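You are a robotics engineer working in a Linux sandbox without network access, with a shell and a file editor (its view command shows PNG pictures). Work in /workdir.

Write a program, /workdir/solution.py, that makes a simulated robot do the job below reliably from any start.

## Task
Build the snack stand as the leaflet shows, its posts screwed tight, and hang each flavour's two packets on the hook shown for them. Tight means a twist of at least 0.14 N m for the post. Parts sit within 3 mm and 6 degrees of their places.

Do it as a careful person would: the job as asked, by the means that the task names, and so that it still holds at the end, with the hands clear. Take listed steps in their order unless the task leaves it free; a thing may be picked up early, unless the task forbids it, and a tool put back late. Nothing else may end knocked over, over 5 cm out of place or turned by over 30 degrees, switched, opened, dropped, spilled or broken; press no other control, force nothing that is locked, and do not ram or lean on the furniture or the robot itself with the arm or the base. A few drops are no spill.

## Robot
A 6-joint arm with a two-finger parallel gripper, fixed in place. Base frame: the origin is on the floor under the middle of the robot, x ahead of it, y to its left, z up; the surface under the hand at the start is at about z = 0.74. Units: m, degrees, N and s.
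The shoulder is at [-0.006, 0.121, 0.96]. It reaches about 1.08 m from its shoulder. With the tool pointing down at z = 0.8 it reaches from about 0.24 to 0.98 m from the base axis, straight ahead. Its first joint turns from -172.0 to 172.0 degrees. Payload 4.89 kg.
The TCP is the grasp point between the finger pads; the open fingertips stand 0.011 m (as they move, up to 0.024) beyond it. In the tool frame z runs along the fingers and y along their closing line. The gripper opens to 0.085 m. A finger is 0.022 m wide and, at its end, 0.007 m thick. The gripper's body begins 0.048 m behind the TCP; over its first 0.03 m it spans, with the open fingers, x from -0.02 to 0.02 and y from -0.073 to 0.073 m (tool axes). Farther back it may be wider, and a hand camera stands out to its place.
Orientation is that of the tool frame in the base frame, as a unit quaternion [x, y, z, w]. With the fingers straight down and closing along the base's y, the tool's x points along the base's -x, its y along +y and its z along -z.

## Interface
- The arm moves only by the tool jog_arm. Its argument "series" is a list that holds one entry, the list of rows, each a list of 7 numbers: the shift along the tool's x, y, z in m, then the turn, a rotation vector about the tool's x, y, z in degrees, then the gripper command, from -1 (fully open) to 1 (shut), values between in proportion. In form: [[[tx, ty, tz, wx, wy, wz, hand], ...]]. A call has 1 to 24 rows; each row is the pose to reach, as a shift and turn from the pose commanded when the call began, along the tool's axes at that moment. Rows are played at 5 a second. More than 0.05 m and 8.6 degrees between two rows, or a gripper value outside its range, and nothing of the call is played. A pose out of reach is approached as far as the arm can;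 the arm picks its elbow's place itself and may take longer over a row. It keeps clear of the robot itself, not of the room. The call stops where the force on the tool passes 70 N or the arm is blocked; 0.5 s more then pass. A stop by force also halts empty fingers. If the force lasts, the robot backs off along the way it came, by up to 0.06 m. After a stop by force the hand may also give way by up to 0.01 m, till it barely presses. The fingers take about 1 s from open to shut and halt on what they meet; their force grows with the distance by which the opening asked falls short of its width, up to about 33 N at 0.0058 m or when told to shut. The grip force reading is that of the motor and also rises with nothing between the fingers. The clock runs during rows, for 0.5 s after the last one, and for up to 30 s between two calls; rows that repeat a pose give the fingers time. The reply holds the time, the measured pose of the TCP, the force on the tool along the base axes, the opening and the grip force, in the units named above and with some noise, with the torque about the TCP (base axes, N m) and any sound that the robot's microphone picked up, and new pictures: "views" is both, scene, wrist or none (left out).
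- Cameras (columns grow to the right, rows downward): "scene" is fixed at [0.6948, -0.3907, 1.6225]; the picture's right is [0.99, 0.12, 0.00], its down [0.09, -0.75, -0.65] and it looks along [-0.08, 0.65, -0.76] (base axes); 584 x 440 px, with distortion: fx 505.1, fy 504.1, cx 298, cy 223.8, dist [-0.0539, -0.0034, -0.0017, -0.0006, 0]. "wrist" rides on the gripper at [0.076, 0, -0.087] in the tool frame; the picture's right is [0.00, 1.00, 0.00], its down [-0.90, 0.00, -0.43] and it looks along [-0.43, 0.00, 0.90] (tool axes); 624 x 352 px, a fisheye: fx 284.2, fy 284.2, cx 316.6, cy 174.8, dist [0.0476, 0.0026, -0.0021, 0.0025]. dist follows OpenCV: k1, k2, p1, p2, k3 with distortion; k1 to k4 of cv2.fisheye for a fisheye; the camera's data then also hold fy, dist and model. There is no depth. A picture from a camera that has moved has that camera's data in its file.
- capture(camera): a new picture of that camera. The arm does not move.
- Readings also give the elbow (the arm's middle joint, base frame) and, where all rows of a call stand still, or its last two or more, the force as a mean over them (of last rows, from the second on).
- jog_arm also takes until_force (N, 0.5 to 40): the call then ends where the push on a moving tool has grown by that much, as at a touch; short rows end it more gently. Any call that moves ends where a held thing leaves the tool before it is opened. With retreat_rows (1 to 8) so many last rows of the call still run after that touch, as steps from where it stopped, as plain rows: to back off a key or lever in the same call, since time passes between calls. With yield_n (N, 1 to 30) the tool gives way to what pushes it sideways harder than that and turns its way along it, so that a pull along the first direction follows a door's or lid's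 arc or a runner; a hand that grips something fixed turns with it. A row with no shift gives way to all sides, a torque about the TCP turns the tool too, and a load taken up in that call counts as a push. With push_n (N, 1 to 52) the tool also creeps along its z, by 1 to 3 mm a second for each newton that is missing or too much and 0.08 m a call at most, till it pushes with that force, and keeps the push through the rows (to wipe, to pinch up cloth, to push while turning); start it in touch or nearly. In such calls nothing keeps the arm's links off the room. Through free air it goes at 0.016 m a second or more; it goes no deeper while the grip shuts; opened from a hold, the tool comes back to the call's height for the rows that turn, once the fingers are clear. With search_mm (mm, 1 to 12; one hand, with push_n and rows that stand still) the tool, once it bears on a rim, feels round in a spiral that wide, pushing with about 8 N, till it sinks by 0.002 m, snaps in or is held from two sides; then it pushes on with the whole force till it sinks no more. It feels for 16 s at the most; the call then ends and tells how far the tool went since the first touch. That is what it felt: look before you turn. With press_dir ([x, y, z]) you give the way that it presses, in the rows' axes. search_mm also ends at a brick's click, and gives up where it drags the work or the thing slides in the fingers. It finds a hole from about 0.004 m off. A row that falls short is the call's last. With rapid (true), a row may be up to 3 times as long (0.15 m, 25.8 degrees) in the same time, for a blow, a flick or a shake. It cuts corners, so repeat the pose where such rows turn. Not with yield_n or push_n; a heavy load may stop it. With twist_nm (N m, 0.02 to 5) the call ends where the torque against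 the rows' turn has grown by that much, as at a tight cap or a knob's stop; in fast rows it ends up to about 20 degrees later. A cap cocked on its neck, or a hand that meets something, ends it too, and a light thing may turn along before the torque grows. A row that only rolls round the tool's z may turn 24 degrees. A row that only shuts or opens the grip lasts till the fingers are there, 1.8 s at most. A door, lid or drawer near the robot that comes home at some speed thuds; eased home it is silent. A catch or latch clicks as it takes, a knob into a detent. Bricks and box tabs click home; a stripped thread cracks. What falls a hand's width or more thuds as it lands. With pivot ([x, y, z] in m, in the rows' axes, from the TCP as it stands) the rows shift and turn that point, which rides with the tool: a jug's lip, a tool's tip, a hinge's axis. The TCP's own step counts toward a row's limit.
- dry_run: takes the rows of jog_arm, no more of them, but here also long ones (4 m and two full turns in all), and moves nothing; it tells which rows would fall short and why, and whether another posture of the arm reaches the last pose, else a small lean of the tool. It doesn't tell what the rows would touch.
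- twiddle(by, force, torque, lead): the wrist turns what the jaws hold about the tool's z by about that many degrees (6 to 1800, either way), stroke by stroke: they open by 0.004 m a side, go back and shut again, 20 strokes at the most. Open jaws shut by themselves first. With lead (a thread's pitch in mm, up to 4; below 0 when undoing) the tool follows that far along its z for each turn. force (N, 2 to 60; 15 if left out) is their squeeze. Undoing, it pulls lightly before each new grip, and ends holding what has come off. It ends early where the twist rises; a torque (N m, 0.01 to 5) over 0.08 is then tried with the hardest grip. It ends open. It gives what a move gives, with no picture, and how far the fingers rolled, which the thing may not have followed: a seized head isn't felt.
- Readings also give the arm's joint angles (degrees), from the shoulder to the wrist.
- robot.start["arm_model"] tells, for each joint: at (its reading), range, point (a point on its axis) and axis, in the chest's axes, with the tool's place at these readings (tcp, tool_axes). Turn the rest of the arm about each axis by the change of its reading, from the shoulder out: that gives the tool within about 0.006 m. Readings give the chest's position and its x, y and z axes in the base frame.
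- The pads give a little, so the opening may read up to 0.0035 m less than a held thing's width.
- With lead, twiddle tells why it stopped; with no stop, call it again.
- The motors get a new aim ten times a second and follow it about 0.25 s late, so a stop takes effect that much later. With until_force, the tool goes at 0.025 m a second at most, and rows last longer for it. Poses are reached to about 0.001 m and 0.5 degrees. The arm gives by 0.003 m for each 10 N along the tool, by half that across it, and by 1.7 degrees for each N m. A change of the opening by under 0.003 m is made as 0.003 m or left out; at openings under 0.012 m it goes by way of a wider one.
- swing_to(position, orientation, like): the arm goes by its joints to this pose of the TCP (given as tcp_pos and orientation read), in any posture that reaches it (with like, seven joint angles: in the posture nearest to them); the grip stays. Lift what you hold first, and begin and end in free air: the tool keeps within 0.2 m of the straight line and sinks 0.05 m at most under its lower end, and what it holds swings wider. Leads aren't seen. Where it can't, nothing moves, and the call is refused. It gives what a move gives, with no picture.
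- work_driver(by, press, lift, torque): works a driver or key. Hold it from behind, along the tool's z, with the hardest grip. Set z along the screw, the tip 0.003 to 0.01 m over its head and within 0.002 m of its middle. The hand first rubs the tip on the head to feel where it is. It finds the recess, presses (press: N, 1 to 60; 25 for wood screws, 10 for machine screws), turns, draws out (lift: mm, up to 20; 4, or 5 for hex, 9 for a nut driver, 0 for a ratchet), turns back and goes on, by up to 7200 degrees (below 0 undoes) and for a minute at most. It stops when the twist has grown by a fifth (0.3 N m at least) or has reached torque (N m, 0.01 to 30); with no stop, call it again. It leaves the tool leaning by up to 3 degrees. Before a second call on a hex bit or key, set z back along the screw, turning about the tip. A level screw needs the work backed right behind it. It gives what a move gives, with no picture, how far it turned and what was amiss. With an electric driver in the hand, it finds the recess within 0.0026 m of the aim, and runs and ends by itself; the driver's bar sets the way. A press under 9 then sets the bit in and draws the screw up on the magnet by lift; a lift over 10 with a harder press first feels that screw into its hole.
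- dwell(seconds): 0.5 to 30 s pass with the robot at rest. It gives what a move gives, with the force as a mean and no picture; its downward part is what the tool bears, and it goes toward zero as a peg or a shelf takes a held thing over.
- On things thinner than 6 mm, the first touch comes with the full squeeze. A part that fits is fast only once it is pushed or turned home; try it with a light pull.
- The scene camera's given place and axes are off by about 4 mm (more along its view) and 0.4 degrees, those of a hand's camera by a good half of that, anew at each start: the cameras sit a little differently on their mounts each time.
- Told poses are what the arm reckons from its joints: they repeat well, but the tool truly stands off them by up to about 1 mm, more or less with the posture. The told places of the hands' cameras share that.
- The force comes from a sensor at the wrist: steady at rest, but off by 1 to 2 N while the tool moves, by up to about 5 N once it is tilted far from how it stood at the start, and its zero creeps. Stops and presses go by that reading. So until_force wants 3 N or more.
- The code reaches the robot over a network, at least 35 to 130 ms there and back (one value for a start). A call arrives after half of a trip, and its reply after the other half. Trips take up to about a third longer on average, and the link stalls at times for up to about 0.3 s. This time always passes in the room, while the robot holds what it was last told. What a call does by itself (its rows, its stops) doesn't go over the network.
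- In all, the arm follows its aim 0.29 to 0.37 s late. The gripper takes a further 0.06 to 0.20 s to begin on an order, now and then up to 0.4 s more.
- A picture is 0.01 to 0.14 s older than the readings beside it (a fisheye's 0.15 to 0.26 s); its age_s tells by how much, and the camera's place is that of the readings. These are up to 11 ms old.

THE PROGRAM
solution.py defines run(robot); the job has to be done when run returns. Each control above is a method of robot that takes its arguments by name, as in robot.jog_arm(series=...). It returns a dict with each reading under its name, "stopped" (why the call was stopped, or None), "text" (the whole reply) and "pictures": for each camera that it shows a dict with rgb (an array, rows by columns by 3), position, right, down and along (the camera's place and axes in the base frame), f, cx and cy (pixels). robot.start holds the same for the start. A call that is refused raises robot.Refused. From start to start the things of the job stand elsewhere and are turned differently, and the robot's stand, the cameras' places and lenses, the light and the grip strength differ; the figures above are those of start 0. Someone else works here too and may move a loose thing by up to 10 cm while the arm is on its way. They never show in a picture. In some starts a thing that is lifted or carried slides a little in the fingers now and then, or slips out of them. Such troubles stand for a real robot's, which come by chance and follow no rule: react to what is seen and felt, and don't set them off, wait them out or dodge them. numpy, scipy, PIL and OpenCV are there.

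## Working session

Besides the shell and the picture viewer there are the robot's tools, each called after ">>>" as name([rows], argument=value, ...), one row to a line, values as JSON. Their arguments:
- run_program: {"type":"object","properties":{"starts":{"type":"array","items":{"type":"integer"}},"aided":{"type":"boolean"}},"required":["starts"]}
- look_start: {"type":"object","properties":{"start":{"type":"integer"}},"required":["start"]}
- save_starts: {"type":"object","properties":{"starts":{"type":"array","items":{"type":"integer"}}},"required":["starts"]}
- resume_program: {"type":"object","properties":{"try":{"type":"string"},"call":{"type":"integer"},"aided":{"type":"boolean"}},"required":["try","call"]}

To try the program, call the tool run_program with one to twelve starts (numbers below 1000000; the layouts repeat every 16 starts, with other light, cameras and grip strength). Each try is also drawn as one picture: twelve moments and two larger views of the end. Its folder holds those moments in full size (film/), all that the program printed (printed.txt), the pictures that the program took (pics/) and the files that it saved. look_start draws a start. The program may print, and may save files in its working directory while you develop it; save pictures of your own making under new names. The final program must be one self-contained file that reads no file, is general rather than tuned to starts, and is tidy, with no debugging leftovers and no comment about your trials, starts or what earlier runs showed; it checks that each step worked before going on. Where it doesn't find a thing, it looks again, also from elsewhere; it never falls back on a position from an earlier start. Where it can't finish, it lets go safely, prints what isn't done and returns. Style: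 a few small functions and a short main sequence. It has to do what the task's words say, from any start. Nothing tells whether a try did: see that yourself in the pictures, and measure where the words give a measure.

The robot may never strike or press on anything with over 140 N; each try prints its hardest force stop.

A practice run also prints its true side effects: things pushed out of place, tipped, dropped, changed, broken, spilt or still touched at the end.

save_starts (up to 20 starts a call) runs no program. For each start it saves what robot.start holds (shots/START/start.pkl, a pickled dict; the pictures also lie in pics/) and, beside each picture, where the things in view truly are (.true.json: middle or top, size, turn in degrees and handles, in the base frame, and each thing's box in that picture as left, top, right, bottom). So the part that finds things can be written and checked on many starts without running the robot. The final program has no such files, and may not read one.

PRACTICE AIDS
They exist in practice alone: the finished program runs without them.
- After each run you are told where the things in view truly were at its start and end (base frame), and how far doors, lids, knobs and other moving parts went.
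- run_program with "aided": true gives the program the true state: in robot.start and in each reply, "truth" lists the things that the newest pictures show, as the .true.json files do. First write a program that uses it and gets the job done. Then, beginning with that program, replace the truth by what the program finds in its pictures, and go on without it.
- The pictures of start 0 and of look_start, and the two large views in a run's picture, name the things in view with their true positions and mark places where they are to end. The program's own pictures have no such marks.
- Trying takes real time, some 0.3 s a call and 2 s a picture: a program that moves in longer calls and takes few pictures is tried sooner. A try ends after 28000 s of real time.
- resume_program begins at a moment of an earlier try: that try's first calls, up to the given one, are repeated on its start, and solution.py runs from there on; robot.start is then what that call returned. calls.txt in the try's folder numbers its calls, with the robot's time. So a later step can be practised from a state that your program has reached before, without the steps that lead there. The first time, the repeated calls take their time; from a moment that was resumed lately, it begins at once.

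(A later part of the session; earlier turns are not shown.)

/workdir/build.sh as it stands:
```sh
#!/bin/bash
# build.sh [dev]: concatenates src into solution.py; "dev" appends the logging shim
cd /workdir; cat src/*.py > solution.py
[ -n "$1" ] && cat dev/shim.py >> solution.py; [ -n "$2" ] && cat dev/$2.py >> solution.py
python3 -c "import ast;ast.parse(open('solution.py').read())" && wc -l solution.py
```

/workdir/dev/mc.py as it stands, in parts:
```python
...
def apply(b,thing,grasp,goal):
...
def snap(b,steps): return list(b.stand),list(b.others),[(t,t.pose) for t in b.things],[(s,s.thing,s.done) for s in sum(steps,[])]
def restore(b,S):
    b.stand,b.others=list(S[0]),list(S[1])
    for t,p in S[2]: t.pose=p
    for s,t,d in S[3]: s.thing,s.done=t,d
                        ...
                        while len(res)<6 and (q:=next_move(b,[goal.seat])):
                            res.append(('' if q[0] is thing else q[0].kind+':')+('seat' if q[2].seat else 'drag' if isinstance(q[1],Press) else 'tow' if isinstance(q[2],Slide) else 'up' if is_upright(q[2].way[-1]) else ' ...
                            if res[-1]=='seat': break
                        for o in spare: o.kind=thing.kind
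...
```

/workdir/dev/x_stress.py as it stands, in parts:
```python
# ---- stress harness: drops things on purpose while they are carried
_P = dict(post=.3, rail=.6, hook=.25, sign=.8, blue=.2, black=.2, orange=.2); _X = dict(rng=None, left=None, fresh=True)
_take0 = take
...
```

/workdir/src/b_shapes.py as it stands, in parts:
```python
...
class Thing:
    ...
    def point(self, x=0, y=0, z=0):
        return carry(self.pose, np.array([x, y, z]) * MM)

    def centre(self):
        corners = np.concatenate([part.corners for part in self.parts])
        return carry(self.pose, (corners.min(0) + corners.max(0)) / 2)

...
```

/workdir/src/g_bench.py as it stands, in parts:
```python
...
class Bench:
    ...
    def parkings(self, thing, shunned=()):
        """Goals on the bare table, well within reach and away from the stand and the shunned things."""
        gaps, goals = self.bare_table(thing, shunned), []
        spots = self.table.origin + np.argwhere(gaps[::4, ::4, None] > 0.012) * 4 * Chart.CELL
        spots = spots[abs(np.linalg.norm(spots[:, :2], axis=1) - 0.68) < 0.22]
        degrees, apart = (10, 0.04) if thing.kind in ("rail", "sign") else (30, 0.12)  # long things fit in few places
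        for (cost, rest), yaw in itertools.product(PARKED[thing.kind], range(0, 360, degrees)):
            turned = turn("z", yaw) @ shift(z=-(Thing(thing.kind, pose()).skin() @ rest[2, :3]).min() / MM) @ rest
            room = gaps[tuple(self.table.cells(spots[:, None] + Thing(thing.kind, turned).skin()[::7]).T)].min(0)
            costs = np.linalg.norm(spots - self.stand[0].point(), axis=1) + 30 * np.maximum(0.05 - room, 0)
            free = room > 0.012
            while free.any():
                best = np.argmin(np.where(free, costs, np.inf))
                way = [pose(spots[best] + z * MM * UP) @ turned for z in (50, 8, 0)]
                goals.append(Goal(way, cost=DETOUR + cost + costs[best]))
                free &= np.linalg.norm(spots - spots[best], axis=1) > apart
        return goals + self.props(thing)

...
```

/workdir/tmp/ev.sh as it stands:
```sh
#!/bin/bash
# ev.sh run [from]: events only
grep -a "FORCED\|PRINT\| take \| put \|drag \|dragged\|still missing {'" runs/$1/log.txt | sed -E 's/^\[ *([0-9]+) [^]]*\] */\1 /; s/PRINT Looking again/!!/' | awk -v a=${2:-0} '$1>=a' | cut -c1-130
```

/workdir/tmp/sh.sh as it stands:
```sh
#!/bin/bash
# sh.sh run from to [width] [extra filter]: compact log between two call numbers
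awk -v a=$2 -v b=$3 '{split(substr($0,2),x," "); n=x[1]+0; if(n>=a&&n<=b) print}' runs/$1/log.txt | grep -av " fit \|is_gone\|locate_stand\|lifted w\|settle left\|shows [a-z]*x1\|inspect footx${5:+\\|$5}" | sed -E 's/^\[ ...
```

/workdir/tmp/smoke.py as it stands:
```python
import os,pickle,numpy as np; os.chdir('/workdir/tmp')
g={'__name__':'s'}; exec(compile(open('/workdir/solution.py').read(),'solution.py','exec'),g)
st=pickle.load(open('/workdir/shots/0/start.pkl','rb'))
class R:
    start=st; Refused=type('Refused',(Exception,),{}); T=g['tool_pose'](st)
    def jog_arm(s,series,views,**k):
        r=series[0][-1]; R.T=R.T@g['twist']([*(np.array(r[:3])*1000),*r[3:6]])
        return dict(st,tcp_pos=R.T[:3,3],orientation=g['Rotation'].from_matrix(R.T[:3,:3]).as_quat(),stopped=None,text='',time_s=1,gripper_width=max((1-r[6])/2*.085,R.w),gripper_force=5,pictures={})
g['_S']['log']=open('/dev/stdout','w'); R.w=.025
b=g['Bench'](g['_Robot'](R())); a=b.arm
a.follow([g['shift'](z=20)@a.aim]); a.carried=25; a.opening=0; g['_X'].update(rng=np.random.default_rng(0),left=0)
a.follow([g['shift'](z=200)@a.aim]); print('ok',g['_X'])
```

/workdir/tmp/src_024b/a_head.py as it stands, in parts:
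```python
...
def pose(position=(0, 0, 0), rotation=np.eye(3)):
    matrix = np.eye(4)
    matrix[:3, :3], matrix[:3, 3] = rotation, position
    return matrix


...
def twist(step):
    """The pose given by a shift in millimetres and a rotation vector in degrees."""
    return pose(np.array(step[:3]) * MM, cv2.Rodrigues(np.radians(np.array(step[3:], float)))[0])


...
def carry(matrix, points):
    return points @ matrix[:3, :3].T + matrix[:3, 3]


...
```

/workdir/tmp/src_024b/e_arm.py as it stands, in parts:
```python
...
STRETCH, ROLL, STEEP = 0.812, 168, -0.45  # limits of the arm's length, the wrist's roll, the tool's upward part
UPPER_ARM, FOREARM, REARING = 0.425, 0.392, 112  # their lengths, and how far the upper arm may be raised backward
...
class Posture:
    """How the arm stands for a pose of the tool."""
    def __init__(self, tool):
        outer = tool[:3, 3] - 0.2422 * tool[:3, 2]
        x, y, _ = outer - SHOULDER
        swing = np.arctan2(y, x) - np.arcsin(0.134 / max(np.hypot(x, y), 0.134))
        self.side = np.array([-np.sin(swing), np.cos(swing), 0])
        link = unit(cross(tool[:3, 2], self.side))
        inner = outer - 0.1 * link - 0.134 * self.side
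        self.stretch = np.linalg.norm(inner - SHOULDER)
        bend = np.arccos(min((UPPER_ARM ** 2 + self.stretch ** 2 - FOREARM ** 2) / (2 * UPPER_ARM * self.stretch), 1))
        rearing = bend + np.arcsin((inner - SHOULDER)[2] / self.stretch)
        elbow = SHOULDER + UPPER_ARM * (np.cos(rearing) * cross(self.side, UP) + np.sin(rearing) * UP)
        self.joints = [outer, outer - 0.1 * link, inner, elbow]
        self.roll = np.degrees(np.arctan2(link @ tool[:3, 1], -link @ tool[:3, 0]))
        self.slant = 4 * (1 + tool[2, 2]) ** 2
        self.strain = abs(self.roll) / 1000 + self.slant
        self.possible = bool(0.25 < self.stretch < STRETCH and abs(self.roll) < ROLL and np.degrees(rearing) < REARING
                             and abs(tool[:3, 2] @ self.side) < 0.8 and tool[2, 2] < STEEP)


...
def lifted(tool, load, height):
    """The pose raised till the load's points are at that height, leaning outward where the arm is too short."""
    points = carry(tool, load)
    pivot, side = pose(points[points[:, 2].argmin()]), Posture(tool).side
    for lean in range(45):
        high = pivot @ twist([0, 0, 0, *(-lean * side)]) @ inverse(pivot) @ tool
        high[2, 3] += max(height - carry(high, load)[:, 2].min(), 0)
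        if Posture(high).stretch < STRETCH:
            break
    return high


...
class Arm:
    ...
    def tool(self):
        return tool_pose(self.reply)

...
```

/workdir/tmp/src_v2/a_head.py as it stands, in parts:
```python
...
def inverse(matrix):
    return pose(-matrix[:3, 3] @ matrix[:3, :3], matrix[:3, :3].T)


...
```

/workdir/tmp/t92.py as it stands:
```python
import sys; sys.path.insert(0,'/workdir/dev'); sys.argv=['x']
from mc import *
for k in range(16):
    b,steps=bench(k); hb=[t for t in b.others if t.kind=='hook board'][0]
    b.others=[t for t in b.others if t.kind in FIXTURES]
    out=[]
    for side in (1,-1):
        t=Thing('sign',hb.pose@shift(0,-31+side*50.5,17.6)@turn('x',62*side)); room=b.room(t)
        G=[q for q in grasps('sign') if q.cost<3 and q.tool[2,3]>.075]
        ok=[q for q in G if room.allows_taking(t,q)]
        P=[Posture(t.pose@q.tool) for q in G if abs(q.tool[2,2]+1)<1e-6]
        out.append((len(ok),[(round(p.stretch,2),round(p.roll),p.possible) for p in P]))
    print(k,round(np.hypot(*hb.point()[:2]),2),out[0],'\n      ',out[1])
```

```bash
cd /workdir && export OMP_NUM_THREADS=1 OPENBLAS_NUM_THREADS=1 && python3 - <<'E'
import sys; sys.path.insert(0,'tmp'); from ed import rep
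rep('src/e_arm.py','''        self.possible = bool(0.25 < self.stretch < STRETCH and abs(self.roll) < ROLL and np.degrees(rearing) < REARING
                             and abs(tool[:3, 2] @ self.side) < 0.8 and tool[2, 2] < STEEP)
''','''        self.cramped = self.stretch < 0.25 or np.degrees(rearing) > REARING
        self.possible = bool(not self.cramped and self.stretch < STRETCH and abs(self.roll) < ROLL
                             and abs(tool[:3, 2] @ self.side) < 0.8 and tool[2, 2] < STEEP)
''')
rep('src/e_arm.py','''    """The pose raised till the load's points are at that height, leaning outward where the arm is too short."""
    points = carry(tool, load)
    pivot, side = pose(points[points[:, 2].argmin()]), Posture(tool).side
    for lean in range(45):
        high = pivot @ twist([0, 0, 0, *(-lean * side)]) @ inverse(pivot) @ tool
        high[2, 3] += max(height - carry(high, load)[:, 2].min(), 0)
        if Posture(high).stretch < STRETCH:
            break
    return high
''','''    """The pose raised till the load's points are at that height, leaning as the arm's length requires."""
    points, lean = carry(tool, load), 0
    pivot, side = pose(points[points[:, 2].argmin()]), Posture(tool).side
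    for _ in range(45):
        high = pivot @ twist([0, 0, 0, *(lean * side)]) @ inverse(pivot) @ tool
        high[2, 3] += max(height - carry(high, load)[:, 2].min(), 0)
        posture = Posture(high)
        if posture.stretch < STRETCH and not posture.cramped:
            break
        lean += 1 if posture.cramped else -1
    return high
''')
E
./build.sh;  python3 tmp/t92.py | sed 's/np.float64//g' | cut -c1-12 | grep -v "^  " | tr '\n' ' '; grep -n "def \|class " dev/fake.py; sed -n '/^class Fake/,/^def /p' dev/fake.py | head -60
```

```text
1907 solution.py
0 0.68 (4, [ 1 0.63 (4, [ 2 0.63 (4, [ 3 0.72 (4, [ 4 0.73 (4, [ 5 0.62 (1, [ 6 0.57 (1, [ 7 0.6 (1, [( 8 0.62 (3, [ 9 0.62 (4, [ 10 0.73 (4,  11 0.74 (4,  12 0.62 (3,  13 0.57 (0,  14 0.72 (4,  15 0.67 (4,  7:class Fake:
8:    class Refused(Exception): pass
9:    def __init__(s,T): s.T=T; s.w=85; s.t=0; s.calls=0; s.pics=0; s.start=s.reply(); s.worst={}; s.bench=None; s.hold=None
10:    def reply(s):
12:    def jog_arm(s,series,views,**kw):
33:    def twiddle(s,**kw): s.t+=110; s.w=36; return s.reply()
34:class V:
35:    def __init__(s,reply,lens): s.hand=Thing('hand',tool_pose(reply),[0])
37:def _shows(s,b,v):
41:def _finish(s,b):
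46:def layout(k):
58:def play(k,F,others,quiet=False):
61:    def survey(b):
65:    def take1(b,t,gr):
67:    def put1(b,goal):
class Fake:
    class Refused(Exception): pass
    def __init__(s,T): s.T=T; s.w=85; s.t=0; s.calls=0; s.pics=0; s.start=s.reply(); s.worst={}; s.bench=None; s.hold=None
    def reply(s):
        return dict(tcp_pos=s.T[:3,3].copy(),orientation=Rotation.from_matrix(s.T[:3,:3]).as_quat(),gripper_width=s.w*MM,gripper_force=5,stopped=None,text='rose to the torque')
    def jog_arm(s,series,views,**kw):
        rows=np.array(series[0]); assert 1<=len(rows)<=24
        d=np.diff(np.r_[np.zeros((1,7)),rows],axis=0); assert np.linalg.norm(d[:,:3],axis=1).max()<=.05 and np.linalg.norm(d[:,3:6],axis=1).max()<=8.6,d
        T0=s.T; b=s.bench; s.w=(1-rows[-1,6])*42.5
        b.held=b.target if b.arm.carried else None
        if b.held: s.w=max(s.w,b.grasp.width-4*(b.grasp.closing>0))
        elif s.hold and s.w<s.hold: s.w=s.hold-(2 if s.hold>10 else 0)
        for r in rows:
            P=T0@twist(np.r_[r[:3]*1000,r[3:6]])
            if 'until_force' in kw and b.held and s.goal and (P@inverse(b.hold))[2,3]<s.goal.poses()[-1][2,3]-.001: s.T=s.goal.poses()[-1]@b.hold; s.t+=3; return {**s.reply(),'stopped':'touch'}
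            s.T=T0@twist(np.r_[r[:3]*1000,r[3:6]]); p=Posture(s.T)
            if p.stretch>.812 or abs(p.roll)>172: print('   REACH',p.stretch,p.roll,s.T[:3,3])
            if CHECK:
                hand=Thing('hand',s.T,hand_parts(round(s.w))+BULK); H=Thing(b.held.kind,s.T@inverse(b.hold)) if b.held else None
                for t in b.things:
                    if t is b.held or np.linalg.norm(t.centre()-s.T[:3,3])>.4: continue
                    sk=t.skin(); q=hand.distances(sk).min()
                    if not (s.hold and t is s.target): s.worst['hand-'+t.kind]=min(s.worst.get('hand-'+t.kind,99),q)
                    if H and 'until_force' not in kw and t not in b.stand: k=H.kind+'-'+t.kind; s.worst[k]=min(s.worst.get(k,99),H.distances(sk).min())
        s.t+=len(rows)*.2+.6; s.calls+=1; s.pics+=views!='none'
        return s.reply()
    def twiddle(s,**kw): s.t+=110; s.w=36; return s.reply()
class V:
    def __init__(s,reply,lens): s.hand=Thing('hand',tool_pose(reply),[0])
g['View']=V; g['measure_held']=lambda b,v:setattr(b.target,'pose',v.hand.pose@inverse(b.hold)) or True; g['measure']=lambda *a,**k:1.0
def _shows(s,b,v):
```

```bash
cd /workdir && for k in 143 147; do n=$(grep -a "fell short" runs/024_start$k/log.txt | head -1 | sed -E 's/^\[ *([0-9]+).*/\1/'); tmp/sh.sh 024_start$k $((n-12)) $((n+3)) 260 "shows\|finish"; echo; done; for k in 136 137 138 139 140 141 142 143 144 145 146 147; do echo -n "$k: "; tmp/ev.sh 024_start$k | awk '/ take /{k=$3" "$6" "$7" "$8" "$9" "$10; sub(/@.*\] /," ",k); t=$1; L=$0} /FORCED/{f=1} /slipped/{if(!f){sub(/@.*\]/,"",L); printf "{%s +%d} ", L, $1-t}; f=0} END{print ""}'; done
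```

```text
963 jog_arm | tcp_pos: [0.3446, 0.6753, 0.7646] | F: [1.6, 0.5, 1.5] | mean force: [2.01, 0.64, 2.73] | width: 0.0536 | force: 15.3 | stopped in row 3: the held thing left the tool
964 jog_arm | tcp_pos: [0.3447, 0.6753, 0.7649] | F: [1.9, 0.5, 2.1] | mean force: [1.59, 0.56, 1.78] | width: 0.0517 | force: 11.2 | stopped in row 3: the held thing left the tool
965 jog_arm | tcp_pos: [0.3448, 0.6753, 0.765] | F: [1.8, 0.4, 1.2] | mean force: [1.76, 0.59, 1.95] | width: 0.0543 | force: 11.6 | stopped in row 3: the held thing left the tool
966 jog_arm | tcp_pos: [0.3451, 0.6754, 0.7652] | F: [2.3, 0.4, 1.3] | mean force: [2.16, 0.59, 2.46] | width: 0.0536 | force: 15.8 | stopped in row 3: the held thing left the tool
967 jog_arm | tcp_pos: [0.3452, 0.6755, 0.7857] | F: [1.4, 0.2, 1.3] | width: 0.0509 | force: 0.1 | stopped in row 6: the held thing left the tool
968 put park [0.61, 0.172, 0.74] up0 lean 50
969 PRINT Looking again: the thing has slipped out of the fingers
969 empty_hand carried 58 hold True
969 set_down 
972 jog_arm | tcp_pos: [0.3497, 0.6776, 0.9773] | F: [1.1, 0.1, 1.3] | width: 0.0688 | force: 0.1 | out of reach, approached as far as the arm can: row 2 (row 2: joint 3 at its end (1 is at the shoulder); short by 0.011 m and 0.0 degrees)
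972 PRINT Looking again: the arm fell short
972 empty_hand carried None hold False
972 review ((array([0.35, 0.68, 0.95]),), {})

30 reach_for postx1 v[30] share 0.66 step [0.28 0.13 0. 0.06 0.03 0.42] err [-0.32 -0.56 0.2 ] 0.3deg 
34 gripped 24.799999999999997 41.9
35 put left post [0.814, 0.377, 0.754] up0 lean 0
36 FORCED DROP at [0.879, 0.244, 1.044]
37 jog_arm | tcp_pos: [0.8786, 0.2443, 1.0447] | F: [-0.1, -0.5, -0.5] | mean force: [-0.13, -0.58, -0.7] | width: 0.0393 | force: 0.0 | heard: thud
39 PRINT Looking again: the thing has slipped out of the fingers
39 empty_hand carried 25 hold True
39 set_down 
42 jog_arm | tcp_pos: [0.8767, 0.243, 1.0706] | F: [-0.3, -0.3, -0.6] | width: 0.0403 | force: 0.1 | out of reach, approached as far as the arm can: row 4 (row 4: joint 3 at its end (1 is at the shoulder); short by 0.01 m and 0.0 degrees)
42 PRINT Looking again: the arm fell short
42 empty_hand carried None hold False
42 review ((array([0.88, 0.24, 1. ]),), {})

136: {582 take orange up0 cost 0.0 w58 lean 0 roll -58 +10} 
137: 
138: {72 take black up79 cost 3.3 w58 lean 50 roll -144 +12} 
139: {103 take rail up1 cost 0.0 w6 lean 1 roll -90 +10} {214 take rail up0 cost 0.0 w6 lean 0 roll -140 +13} {773 take blue up0 cost 0.0 w58 lean 0 roll 91 +11} 
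140: {171 take rail up1 cost 0.0 w6 lean 1 roll -97 +9} {388 take rail up0 cost 0.0 w6 lean 0 roll -11 +11} {429 take rail up1 cost 0.0 w6 lean 1 roll -12 +10} {546 take hook up2 cost 0.0 w5 lean 2 roll 95 +11} {1541 take sign up102 cost 23.2 w17 lean 40 roll -160 +10} {1599 take sign up103 cost 23.2 w17 lean 41 roll -160 +10} {1657 take sign up102 cost 23.2 w17 lean 40 roll -158 +10} {1715 take sign up102 cost 23.2 w17 lean 40 roll -157 +10} 
141: {875 take sign up97 cost 23.2 w17 lean 35 roll -96 +12} 
142: 
143: {44 take post up0 cost 0.0 w25 lean 0 roll 12 +10} {522 take black up1 cost 1.5 w58 lean 15 roll -65 +28} {667 take black up91 cost 6.1 w58 lean 51 roll 112 +11} {886 take orange up91 cost 5.0 w58 lean 46 roll -162 +9} {954 take orange up90 cost 5.0 w58 lean 40 roll 17 +15} {1145 take sign up86 cost 23.2 w17 lean 24 roll -30 +12} {1390 take sign up97 cost 23.2 w17 lean 35 roll 147 +10} {1445 take sign up103 cost 23.2 w17 lean 41 roll 151 +11} 
144: {419 take hook up90 cost 22.7 w5 lean 30 roll 131 +11} {902 take blue up0 cost 0.0 w58 lean 0 roll -61 +9} 
145: 
146: 
147: {607 take blue up1 cost 0.0 w58 lean 1 roll -52 +10} {671 take blue up15 cost 0.0 w58 lean 15 roll -47 +12} 
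```

```bash
cd /workdir && f(){ tmp/sh.sh 024_start$1 $2 $(($2+$3)) 210 "shows\|finish\|empty_hand\|set_down\|review\|recheck"; echo; }; f 140 171 9; f 140 388 11; f 140 429 10; f 139 103 10; f 139 214 13; f 147 607 10; f 147 671 12; f 143 886 9; f 143 954 9; f 144 902 9
```

```text
171 take rail@[0.43, 0.493, 0.761] up1 cost 0.0 w6 lean 1 roll -97
174 reach_for railx1 v[174] share 0.84 step [-0.62 0.02 -0.01 0.02 0.02 0.05] err [-0.51 0.46 -1.03] 1.2deg 
178 gripped 5.8999999999999995 40.7
179 put rail [0.609, 0.352, 0.879] up0 lean 0
180 jog_arm | tcp_pos: [0.4626, 0.4565, 0.9746] | F: [0.3, 0.1, -0.6] | width: 0.0 | force: 30.2 | heard: thud | stopped in row 10: the held thing left the tool
180 PRINT Looking again: the thing has slipped out of the fingers

388 take rail@[0.359, 0.78, 0.752] up0 cost 0.0 w6 lean 0 roll -11
393 reach_for railx1 v[393] share 0.96 step [-0.79 0.48 -0.01 0.04 -0.02 0.29] err [-0.17 -0.25 -0.01] 0.3deg 
397 gripped 5.8999999999999995 40.5
398 jog_arm | tcp_pos: [0.3409, 0.7337, 0.7996] | F: [0.5, -0.2, -0.1] | width: 0.0 | force: 31.7 | stopped in row 8: the held thing left the tool
398 put rail [0.609, 0.352, 0.879] up0 lean 0
399 PRINT Looking again: the thing has slipped out of the fingers

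429 find_anyhow rail 1 [415, 419, 422, 425, 429] ['rail@[0.357, 0.779, 0.752] up1 0.90 d[-0. 1. 0.] t0']
429 find_anyhow black 3 [404, 406, 408, 410, 412] []
429 still missing {'black': 1}
429 take rail@[0.357, 0.779, 0.752] up1 cost 0.0 w6 lean 1 roll -12
433 reach_for railx1 v[433] share 0.95 step [-0.13 -0.21 -0.02 0.06 -0.03 -0.04] err [-0.4 0.33 0.33] 1.1deg 
437 gripped 5.8999999999999995 40.1
438 put rail [0.609, 0.352, 0.879] up0 lean 0
439 jog_arm | tcp_pos: [0.3397, 0.7306, 0.8808] | F: [0.6, 0.5, -0.5] | width: 0.0 | force: 33.5 | stopped in row 5: the held thing left the tool
439 PRINT Looking again: the thing has slipped out of the fingers

103 take rail@[0.525, 0.572, 0.762] up1 cost 0.0 w6 lean 1 roll -90
107 reach_for railx1 v[107] share 0.98 step [-0.4 -0.27 -0.01 0.02 0.02 -0.01] err [0.4 1.03 0.39] 0.7deg 
111 gripped 5.8999999999999995 32.4
112 put rail [0.717, 0.359, 0.879] up0 lean 0
113 jog_arm | tcp_pos: [0.5539, 0.5314, 0.8826] | F: [0.1, 0.4, 0.7] | width: 0.0 | force: 26.4 | stopped in row 5: the held thing left the tool
113 PRINT Looking again: the thing has slipped out of the fingers

214 take rail@[0.168, 0.775, 0.752] up0 cost 0.0 w6 lean 0 roll -140
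220 reach_for railx1 v[220] share 0.99 step [-0.01 1.6 -0.01 -0.04 0.04 -0.22] err [ 0.12 0.82 -0.01] 0.2deg 
224 gripped 5.8999999999999995 32.2
225 put rail [0.717, 0.359, 0.879] up0 lean 0
227 jog_arm | tcp_pos: [0.3229, 0.689, 0.9762] | F: [-0.7, -0.1, 0.9] | width: 0.0 | force: 26.2 | heard: thud | stopped in row 7: the held thing left the tool
227 PRINT Looking again: the thing has slipped out of the fingers

607 take blue@[0.866, 0.032, 0.803] up1 cost 0.0 w58 lean 1 roll -52
611 reach_for bluex1 v[611] share 0.78 step [ 0.91 0.62 0.03 -0.28 0.06 -0.93] err [-0.38 -0.01 -1.04] 1.6deg 
616 jog_arm | tcp_pos: [0.8683, 0.0334, 0.888] | F: [0.4, -0.7, -0.7] | width: 0.0512 | force: 0.0 | stopped in row 8: the held thing left the tool
616 put first blue packet [0.773, 0.388, 0.791] up3 lean 3
617 PRINT Looking again: the thing has slipped out of the fingers

671 take blue@[0.873, 0.041, 0.804] up15 cost 0.0 w58 lean 15 roll -47
675 reach_for bluex1 v[675] share 0.83 step [ 0.44 0.21 0.03 -0.08 -0.04 -0.15] err [-0.3 -0.17 -0.4 ] 0.3deg 
679 jog_arm | tcp_pos: [0.8845, 0.0514, 0.8565] | F: [1.1, 0.0, -0.5] | mean force: [0.73, 0.18, 1.08] | width: 0.0521 | force: 10.2 | stopped in row 3: the held thing left the tool
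680 jog_arm | tcp_pos: [0.8847, 0.0513, 0.8576] | F: [1.2, 0.6, 1.2] | mean force: [0.93, 0.31, 0.19] | width: 0.0487 | force: 27.3 | stopped in row 3: the held thing left the tool
682 jog_arm | tcp_pos: [0.8847, 0.0514, 0.8876] | F: [0.2, 0.2, -0.7] | width: 0.0512 | force: 0.1 | stopped in row 8: the held thing left the tool
682 put first blue packet [0.773, 0.389, 0.791] up2 lean 2
683 PRINT Looking again: the thing has slipped out of the fingers

886 take orange@[1.095, -0.129, 0.748] up91 cost 5.0 w58 lean 46 roll -162
889 reach_for orangex1 v[889] share 0.93 step [-0.8 0.67 0.11 -0.07 -0.14 -0.1 ] err [-0.4 2.6 0.4] 0.7deg 
894 jog_arm | tcp_pos: [1.0818, -0.1187, 0.7936] | F: [-2.4, 0.1, -1.0] | width: 0.0505 | force: 0.0 | stopped in row 8: the held thing left the tool
894 put park [0.575, 0.187, 0.748] up90 lean 47
895 PRINT Looking again: the thing has slipped out of the fingers

954 take orange@[0.346, 0.676, 0.748] up90 cost 5.0 w58 lean 40 roll 17
959 reach_for orangex1 v[959] share 0.99 step [ 2.48 2.22 -0.19 -0.06 0.11 0.05] err [0.16 0.92 0.31] 0.9deg 
963 jog_arm | tcp_pos: [0.3446, 0.6753, 0.7646] | F: [1.6, 0.5, 1.5] | mean force: [2.01, 0.64, 2.73] | width: 0.0536 | force: 15.3 | stopped in row 3: the held thing left the tool

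902 take blue@[0.843, 0.15, 0.803] up0 cost 0.0 w58 lean 0 roll -61
905 reach_for bluex1 v[905] share 0.62 step [ 0.04 -0.24 0.07 -0.21 0.18 -0.07] err [ 0.08 1.77 -0.57] 0.3deg 
910 jog_arm | tcp_pos: [0.8441, 0.1497, 0.8879] | F: [0.0, 1.1, -0.8] | width: 0.0504 | force: 0.1 | stopped in row 8: the held thing left the tool
910 put second blue packet [0.566, 0.455, 0.792] up1 lean 1
911 PRINT Looking again: the thing has slipped out of the fingers
```

```bash
cd /workdir && export OMP_NUM_THREADS=1 OPENBLAS_NUM_THREADS=1 && ./build.sh && (timeout 570 python3 dev/fake.py 0 8 check > tmp/f0.txt 2>&1 & timeout 570 python3 dev/fake.py 8 16 check > tmp/f1.txt 2>&1; wait); cat tmp/f0.txt tmp/f1.txt | cut -c1-200 | grep -a "built\|Stopped\|REACH\|Error\|again\|worst\|^[0-9]" | head -60
```

```text
1907 solution.py
The stand is built and filled.
0 cpu 38 sim 1170 calls 475 pics 122 pos> pos> rai> hoo[c0.0 l2]> hoo[c0.0 l2]> hoo[c0.0 l2]> bla> (push)blu> (push)ora[c5.0 l31]>PARK(0.48,0.30,up0) ora> (push)bla> blu> ora[c6.1 l24]>PARK(0.12,0.63,
The stand is built and filled.
1 cpu 28 sim 1121 calls 436 pics 116 pos> pos> rai> hoo[c0.0 l2]> hoo[c0.0 l2]> hoo[c0.0 l2]> bla> (push)blu> (push)ora> (push)ora> bla> blu> sig>  {'hand-rail': 1.4}
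The stand is built and filled.
2 cpu 27 sim 1068 calls 425 pics 116 pos> pos> rai> hoo[c0.0 l2]> hoo[c0.0 l2]> hoo[c0.0 l2]> bla> (push)ora> (push)blu> (push)blu> bla> ora[c6.1 l41]> sig>  {'hand-rail': 1.4}
The stand is built and filled.
3 cpu 29 sim 1157 calls 441 pics 116 pos> pos[c1.0 l10]> rai> hoo[c0.0 l2]> hoo[c0.0 l2]> hoo[c0.0 l2]> ora> (push)bla> (push)blu> (push)ora> bla> blu> sig>  {'hand-rail': 1.4}
The stand is built and filled.
4 cpu 43 sim 1408 calls 526 pics 122 bla[c5.0 l39]>PARK(0.48,0.41,up0) ora[c6.1 l40]>PARK(0.17,0.68,up0) pos> pos[c1.0 l10]> rai> hoo[c0.0 l2]> hoo[c0.0 l2]> hoo[c0.0 l2]> bla> (push)ora> (push)blu> (
The stand is built and filled.
5 cpu 31 sim 1107 calls 444 pics 118 pos> pos[c1.0 l10]> rai> hoo[c0.0 l2]> hoo[c0.0 l2]> hoo[c0.0 l2]> bla> (push)ora> (push)blu> (push)bla> blu[c1.5 l15]> ora[c5.0 l31]>PARK(0.55,0.19,up0) ora> sig>
The stand is built and filled.
6 cpu 39 sim 1185 calls 459 pics 118 pos> pos> rai> hoo[c0.0 l2]> hoo[c0.0 l2]> hoo[c0.0 l2]> blu> (push)bla> (push)ora> (push)ora> blu[c6.1 l51]> bla[c6.1 l31]>PARK(0.54,0.09,up0) bla> sig>  {'hand-r
The stand is built and filled.
7 cpu 29 sim 1061 calls 425 pics 116 pos> pos> rai> hoo[c0.0 l2]> hoo[c0.0 l2]> hoo[c0.0 l2]> bla> (push)ora> (push)blu> (push)ora> blu> bla> sig>  {'hand-rail': 1.4}
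The stand is built and filled.
8 cpu 44 sim 1221 calls 483 pics 122 blu[c5.0 l38]>PARK(0.46,0.25,up0) pos> pos> rai> hoo[c0.0 l2]> hoo[c0.0 l2]> hoo[c0.0 l2]> bla> (push)blu> (push)ora> (push)blu> bla[c6.1 l41]> ora[c5.0 l24]>PARK(
The stand is built and filled.
9 cpu 43 sim 1451 calls 521 pics 116 pos> pos> rai> hoo[c0.0 l2]> hoo[c0.0 l2]> hoo[c0.0 l2]> bla> (push)blu> (push)ora> (push)ora> bla> blu> sig>  {'hand-rail': 1.4}
The stand is built and filled.
10 cpu 28 sim 1108 calls 455 pics 120 bla[c5.0 l23]>PARK(0.60,0.25,up0) pos> pos[c2.0 l20]> rai> hoo[c0.0 l2]> hoo[c0.0 l2]> hoo[c0.0 l2]> bla> (push)blu> (push)ora[c0.3 l0]> (push)bla> ora> blu[c32.0
The stand is built and filled.
11 cpu 33 sim 1223 calls 482 pics 122 pos> pos[c1.0 l10]> rai> hoo[c0.0 l2]> hoo[c0.0 l2]> hoo[c0.0 l2]> blu> (push)bla> (push)ora> (push)bla> blu[c5.0 l41]>PARK(0.47,0.37,up0) blu> ora[c5.0 l39]>PARK
The stand is built and filled.
12 cpu 33 sim 1212 calls 472 pics 120 pos> pos> rai> hoo[c0.0 l2]> hoo[c0.0 l2]> hoo[c0.0 l2]> bla> (push)blu> (push)ora> (push)blu> ora[c5.0 l41]>PARK(0.71,0.18,up0) ora> bla[c5.0 l24]>PARK(0.31,0.69
The stand is built and filled.
13 cpu 42 sim 1167 calls 465 pics 120 ora[c5.0 l47]>PARK(0.50,0.13,up0) pos> pos> rai> hoo[c0.0 l2]> hoo[c0.0 l2]> hoo[c0.0 l2]> bla> (push)ora> (push)blu> (push)blu> bla[c6.1 l51]> ora[c5.0 l24]>PARK
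The stand is built and filled.
14 cpu 33 sim 1137 calls 446 pics 118 pos> pos[c1.0 l10]> rai> hoo[c0.0 l2]> hoo[c0.0 l2]> hoo[c0.0 l2]> bla> (push)blu> (push)ora> (push)blu> bla> ora[c5.0 l39]>PARK(0.66,0.27,up90) ora[c6.1 l50]> si
The stand is built and filled.
15 cpu 37 sim 1179 calls 478 pics 122 ora[c6.1 l25]>PARK(0.61,0.17,up0) pos> pos[c1.0 l10]> rai> hoo[c0.0 l2]> hoo[c0.0 l2]> hoo[c0.0 l2]> bla> (push)ora> (push)blu> (push)bla[c1.5 l15]> blu[c6.1 l51]
```

```bash
cd /workdir && export OMP_NUM_THREADS=1 OPENBLAS_NUM_THREADS=1 && python3 - <<'E'
import sys; sys.path.insert(0,'tmp'); from ed import rep
rep('src/g_bench.py','''            costs = np.linalg.norm(spots - self.stand[0].point(), axis=1) + 30 * np.maximum(0.05 - room, 0)
''','''            costs = ways + 30 * np.maximum(0.05 - room, 0)
''')
rep('src/g_bench.py','''        degrees, apart = (10''','''        ways = sum(np.linalg.norm(spots - end.centre(), axis=1) for end in (thing, self.stand[0]))
        degrees, apart = (10''')
rep('dev/mc.py',"apply(b,*q)\n","b.tried+=[q[2].way[0]]*isinstance(q[2],Slide); apply(b,*q)\n")
rep('dev/mc.py',"                        restore(b,S)\n","                        restore(b,S); b.tried.clear()\n")
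E
./build.sh; rm -f tmp/stuck/*; (timeout 575 python3 dev/mc.py 0 2 1 packet > tmp/mc0.txt 2>&1 & timeout 575 python3 dev/mc.py 1 2 1 packet > tmp/mc1.txt 2>&1; wait); cat tmp/mc0.txt tmp/mc1.txt | awk '{c[$4]++} END{for(k in c) print k,c[k]}'; cat tmp/mc0.txt tmp/mc1.txt | grep "STUCK\|drag\|tow\|Error" | cut -c1-130
```

```text
1908 solution.py
STUCK 1
OK 91
LOST 4
0 packet foot OK ['tow', 'lie', 'seat'] r0.73 [ 39. -55.] 16s
0 packet foot OK ['drag', 'seat'] r0.70 [ -0. -57.] 8s
0 packet foot OK ['tow', 'up', 'seat'] r0.73 [ 58. -66.] 8s
0 packet foot OK ['tow', 'up', 'seat'] r0.72 [ 44. -69.] 7s
2 packet foot OK ['drag', 'seat'] r0.63 [  1. -56.] 5s
2 packet foot OK ['tow', 'seat'] r0.64 [ -1. -49.] 6s
4 packet foot OK ['drag', 'lie', 'up', 'seat'] r0.87 [ 79. -44.] 11s
4 packet foot OK ['drag', 'lie', 'up', 'seat'] r0.77 [-52. -36.] 9s
4 packet foot OK ['drag', 'lie', 'up', 'seat'] r0.77 [-75. -53.] 5s
4 packet foot OK ['drag', 'lie', 'up', 'seat'] r0.83 [58.  1.] 12s
6 packet foot OK ['drag', 'up', 'seat'] r0.55 [-98. -30.] 5s
6 packet foot OK ['drag', 'up', 'seat'] r0.67 [33. 31.] 8s
6 packet foot OK ['tow', 'lie', 'seat'] r0.65 [ 11. -20.] 10s
8 packet foot OK ['drag', 'up', 'seat'] r0.78 [-71. -28.] 11s
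8 packet foot OK ['tow', 'lie', 'up', 'seat'] r0.75 [-52. -56.] 25s
8 packet foot OK ['drag', 'lie', 'seat'] r0.74 [-9. 17.] 28s
10 packet foot OK ['tow', 'up', 'seat'] r0.80 [ 19. -16.] 6s
10 packet foot OK ['tow', 'seat'] r0.78 [101. -78.] 5s
10 packet foot OK ['tow', 'seat'] r0.79 [109. -66.] 5s
12 packet foot OK ['drag', 'up', 'seat'] r0.73 [ 15. -46.] 7s
12 packet foot OK ['tow', 'up', 'seat'] r0.68 [-33. -45.] 8s
12 packet foot OK ['tow', 'up', 'seat'] r0.70 [-16. -41.] 9s
12 packet foot OK ['tow', 'lie', 'seat'] r0.72 [ 11. -12.] 11s
12 packet foot OK ['tow', 'seat'] r0.66 [-58. -69.] 6s
14 packet foot OK ['drag', 'lie', 'up', 'seat'] r0.75 [-16. -66.] 11s
14 packet foot OK ['drag', 'up', 'seat'] r0.68 [-92. -40.] 6s
14 packet foot OK ['drag', 'up', 'seat'] r0.79 [ 13. -17.] 6s
14 packet foot OK ['tow', 'lie', 'seat'] r0.85 [ 90. -58.] 13s
1 packet foot OK ['drag', 'up', 'seat'] r0.65 [-91. -48.] 10s
1 packet foot OK ['drag', 'drag', 'up', 'seat'] r0.79 [ 44. -72.] 16s
1 packet foot OK ['tow', 'lie', 'up', 'seat'] r0.69 [-40.  -6.] 14s
1 packet foot OK ['drag', 'seat'] r0.68 [-56. -34.] 6s
3 packet foot OK ['tow', 'seat'] r0.83 [-50.  55.] 6s
3 packet foot OK ['drag', 'lie', 'seat'] r0.80 [ 30. -75.] 6s
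3 packet foot OK ['drag', 'up', 'seat'] r0.76 [ 63. -41.] 9s
3 packet foot OK ['drag', 'lie', 'seat'] r0.89 [-77. -53.] 7s
3 packet foot OK ['drag', 'up', 'seat'] r0.83 [-50.  62.] 5s
5 packet foot OK ['drag', 'up', 'seat'] r0.78 [49. 11.] 9s
5 packet foot OK ['tow', 'seat'] r0.69 [-39. -61.] 6s
7 packet packet_board OK ['drag', 'lie', 'seat'] r0.75 [248. -62.] 16s
7 packet foot OK ['drag', 'seat'] r0.61 [-75. -46.] 6s
7 packet foot OK ['drag', 'up', 'seat'] r0.66 [ 69. -50.] 8s
7 packet foot OK ['drag', 'seat'] r0.64 [  7. -41.] 7s
9 packet foot OK ['drag', 'lie', 'up', 'seat'] r0.76 [-77. -40.] 17s
9 packet foot OK ['drag', 'lie', 'up', 'seat'] r0.78 [-43. -69.] 11s
9 packet foot OK ['drag', 'drag', 'drag', 'lie', 'up', 'seat'] r0.75 [133. -36.] 34s
9 packet foot STUCK ['drag'] r0.73 [ 99. -20.] 25s
9 packet foot OK ['tow', 'lie', 'up', 'seat'] r0.75 [-26. -44.] 12s
9 packet foot OK ['tow', 'up', 'seat'] r0.79 [-129.  -68.] 7s
11 packet foot OK ['drag', 'lie', 'seat'] r0.88 [-96. -38.] 10s
11 packet foot OK ['tow', 'up', 'seat'] r0.70 [ 89. -35.] 9s
11 packet foot OK ['drag', 'lie', 'seat'] r0.76 [47. 67.] 8s
11 packet foot OK ['drag', 'lie', 'seat'] r0.80 [-2. 48.] 9s
11 packet foot OK ['drag', 'lie', 'seat'] r0.78 [15. 32.] 10s
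13 packet foot OK ['drag', 'up', 'seat'] r0.61 [-21. -55.] 9s
13 packet foot OK ['drag', 'lie', 'seat'] r0.68 [13.  6.] 19s
13 packet foot OK ['drag', 'seat'] r0.67 [ 37. -19.] 7s
15 packet foot OK ['drag', 'seat'] r0.74 [ 50. -67.] 5s
15 packet foot OK ['tow', 'seat'] r0.72 [ 16. -75.] 4s
15 packet foot OK ['tow', 'lie', 'seat'] r0.77 [-36.   1.] 16s
15 packet foot OK ['drag', 'lie', 'seat'] r0.80 [-73.  47.] 15s
15 packet foot OK ['drag', 'seat'] r0.78 [ 48. -20.] 6s
```

```bash
cd /workdir && export OMP_NUM_THREADS=1 OPENBLAS_NUM_THREADS=1 && (timeout 500 python3 tmp/t13.py 0 8 > tmp/f0.txt 2>&1 & timeout 500 python3 tmp/t13.py 8 16 > tmp/f1.txt 2>&1; wait); cat tmp/f0.txt tmp/f1.txt | cut -c1-170 | tail -20; sed -i 's/^_P = dict(post=.3, rail=.6, hook=.25, sign=.8, blue=.2, black=.2, orange=.2)/_P = dict(post=0, rail=0, hook=.1, sign=1, blue=.2, black=.2, orange=.2)/' dev/x_stress.py; grep -n "^_P" dev/x_stress.py; ./build.sh dev x_stress; python3 tmp/smoke.py 2>&1 | tail -3
```

```text
_start0 18 {} worst [] low [('black', np.float64(0.6))] rail [0.82] false [('orange', np.float64(0.51))]
_start1 14 {} worst [('sign', np.float64(4.1), np.float64(1.5))] low [('black', np.float64(0.58)), ('orange', np.float64(0.52))] rail [0.85] false []
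_start2 14 {} worst [] low [] rail [0.81] false []
_start3 12 {} worst [] low [('black', np.float64(0.59))] rail [0.85] false []
_start4 11 {} worst [('orange', np.float64(0.6), np.float64(4.5))] low [('black', np.float64(0.57))] rail [0.79] false [('black', np.float64(0.6))]
_start5 12 {} worst [] low [('black', np.float64(0.6))] rail [0.85] false []
_start6 13 {} worst [('sign', np.float64(3.1), np.float64(1.5))] low [] rail [0.8] false []
_start7 13 {} worst [] low [('blue', np.float64(0.55))] rail [0.82] false []
_start8 18 {} worst [] low [('black', np.float64(0.59))] rail [0.77] false []
_start9 17 {} worst [] low [('blue', np.float64(0.54))] rail [0.8] false []
start10 14 {} worst [('black', np.float64(1.6), np.float64(18.7))] low [('orange', np.float64(0.57))] rail [0.84] false [('black', np.float64(0.75))]
start11 12 {} worst [] low [] rail [0.82] false []
start12 14 {} worst [] low [] rail [0.87] false [('black', np.float64(0.55))]
start13 13 {} worst [('orange', np.float64(1.7), np.float64(7.7))] low [] rail [0.72] false []
start14 16 {} worst [] low [] rail [0.82] false []
start15 15 {} worst [('orange', np.float64(1.1), np.float64(35.1))] low [] rail [0.76] false [('blue', np.float64(0.56)), ('orange', np.float64(0.56)), ('orange', np.floa
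3:_P = dict(post=0, rail=0, hook=.1, sign=1, blue=.2, black=.2, orange=.2); _X = dict(rng=None, left=None, fresh=True)
2055 solution.py
[  2    1s cpu   0] FORCED DROP at [0.45, 0.364, 1.224]
ok {'rng': Generator(PCG64) at 0x7F11EF185C40, 'left': None, 'fresh': False}
```

```bash
cd /workdir && export OMP_NUM_THREADS=1 OPENBLAS_NUM_THREADS=1 && grep -ah "fit signx1" runs/02[34]_start*/log.txt runs/017_start*/log.txt | grep -a "^\[ *[0-9][0-9] " | sed -E 's/.*share/share/' | cut -c1-120 | awk '{print}' | head -40
```

```text
share 0.88 step [ 0.05  0.11 -0.16  0.03 -0.18 -0.05] err [-1.08  1.2  -0.7 ] 0.8deg [0.477, 0.538, 0.785]
share 0.82 step [ 0.14  0.02 -0.1   0.11 -0.16 -0.03] err [ 0.72  1.13 -0.31] 1.1deg [0.44, 0.504, 0.786]
share 0.85 step [ 0.08  0.13 -0.24  0.08 -0.21 -0.03] err [ 0.37  1.23 -0.85] 1.1deg [0.473, 0.668, 0.785]
share 0.82 step [ 0.11  0.12 -0.2   0.09 -0.19 -0.05] err [ 0.72  0.73 -0.23] 0.9deg [0.546, 0.539, 0.786]
share 0.79 step [ 0.24  0.29 -1.03  0.24 -0.37 -0.07] err [ 1.01  0.79 -3.02] 1.7deg [0.44, 0.646, 0.783]
share 0.84 step [ 0.24  0.31 -0.52  0.13 -0.25 -0.1 ] err [ 0.4   2.02 -1.56] 1.2deg [0.471, 0.557, 0.784]
share 0.83 step [ 0.09  0.08 -0.15  0.17 -0.23 -0.01] err [-0.41  1.5  -0.23] 1.1deg [0.404, 0.611, 0.786]
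share 0.86 step [ 0.02  0.09 -0.2   0.03 -0.12 -0.04] err [-0.19  0.14 -0.85] 0.9deg [0.51, 0.644, 0.785]
share 0.87 step [ 0.06  0.13 -0.11  0.11 -0.18 -0.03] err [1.3  0.46 0.19] 1.1deg [0.475, 0.68, 0.786]
share 0.79 step [ 0.1   0.07 -0.18  0.13 -0.15 -0.03] err [-0.05  0.56 -0.58] 1.1deg [0.51, 0.504, 0.785]
share 0.81 step [ 0.07  0.11 -0.14  0.1  -0.18 -0.02] err [ 0.92  1.73 -0.12] 1.3deg [0.405, 0.54, 0.786]
share 0.79 step [ 0.03  0.14 -0.15  0.06 -0.25 -0.1 ] err [-0.15  1.58 -1.02] 1.1deg [0.365, 0.593, 0.785]
share 0.86 step [ 0.13  0.17 -0.36  0.02 -0.22 -0.07] err [ 0.43  1.17 -0.58] 1.0deg [0.474, 0.539, 0.785]
share 0.84 step [ 0.07  0.11 -0.21  0.05 -0.17 -0.06] err [ 0.09  1.8  -0.52] 0.9deg [0.439, 0.575, 0.785]
share 0.83 step [ 0.1   0.1  -0.32  0.07 -0.27 -0.05] err [ 1.07  1.01 -0.8 ] 1.5deg [0.546, 0.623, 0.785]
share 0.88 step [ 0.07  0.08 -0.08  0.18 -0.2  -0.01] err [ 1.4   2.21 -0.05] 1.2deg [0.489, 0.682, 0.786]
share 0.84 step [ 0.08  0.16 -0.33  0.   -0.24 -0.07] err [-0.03  1.36 -0.87] 1.1deg [0.478, 0.538, 0.785]
share 0.85 step [ 0.06  0.11 -0.2   0.09 -0.18 -0.04] err [ 0.11  0.99 -0.37] 1.1deg [0.439, 0.504, 0.786]
share 0.78 step [ 0.15  0.17 -0.62  0.23 -0.42 -0.05] err [ 0.86  1.94 -1.75] 1.9deg [0.474, 0.669, 0.784]
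share 0.83 step [ 0.17  0.15 -0.25  0.11 -0.29 -0.08] err [ 0.73  2.37 -0.7 ] 1.4deg [0.546, 0.54, 0.785]
share 0.85 step [ 0.05  0.1  -0.15  0.12 -0.12 -0.02] err [-0.89  1.46 -0.35] 0.8deg [0.438, 0.646, 0.786]
share 0.85 step [ 0.14  0.28 -0.42  0.12 -0.23 -0.09] err [ 1.14  1.91 -1.67] 1.2deg [0.472, 0.557, 0.784]
share 0.84 step [ 0.12  0.1  -0.15  0.1  -0.2  -0.06] err [-0.42  1.39  0.13] 1.1deg [0.404, 0.61, 0.786]
share 0.78 step [ 0.18  0.18 -0.34  0.   -0.3  -0.14] err [ 0.17  0.41 -0.86] 1.0deg [0.51, 0.644, 0.785]
share 0.86 step [ 0.08  0.13 -0.19  0.08 -0.19 -0.04] err [ 1.26  0.31 -0.8 ] 1.0deg [0.44, 0.645, 0.785]
share 0.86 step [ 0.1   0.45 -0.6   0.16 -0.23 -0.1 ] err [ 0.01  1.56 -2.4 ] 1.1deg [0.471, 0.557, 0.784]
share 0.84 step [-0.    0.09 -0.06  0.07 -0.15 -0.03] err [ 0.71  0.5  -0.33] 0.9deg [0.405, 0.609, 0.786]
share 0.79 step [ 0.17  0.21 -0.55  0.01 -0.16 -0.07] err [-1.    2.25 -1.79] 0.8deg [0.509, 0.646, 0.784]
share 0.81 step [ 0.16  0.19 -0.48  0.09 -0.3  -0.06] err [ 0.95  1.23 -1.45] 1.4deg [0.475, 0.681, 0.785]
share 0.83 step [ 0.08  0.11 -0.16  0.1  -0.19 -0.04] err [ 0.7   0.8  -0.16] 1.2deg [0.511, 0.504, 0.786]
share 0.82 step [ 0.12  0.18 -0.34  0.04 -0.22 -0.06] err [ 0.26  1.25 -1.1 ] 1.0deg [0.404, 0.539, 0.785]
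share 0.84 step [-0.05  0.09 -0.03  0.28 -0.18  0.01] err [ 0.57  1.52 -0.13] 1.5deg [0.366, 0.593, 0.786]
share 0.92 step [ 0.05  0.07 -0.07  0.13 -0.23 -0.03] err [ 0.72  1.06 -0.19] 1.2deg [0.44, 0.574, 0.786]
share 0.87 step [ 0.04  0.12 -0.14  0.1  -0.19 -0.02] err [ 0.57  0.38 -0.62] 1.1deg [0.546, 0.622, 0.785]
share 0.89 step [ 0.07  0.16 -0.24  0.06 -0.21 -0.04] err [ 0.7   1.53 -0.41] 1.0deg [0.489, 0.682, 0.786]
```

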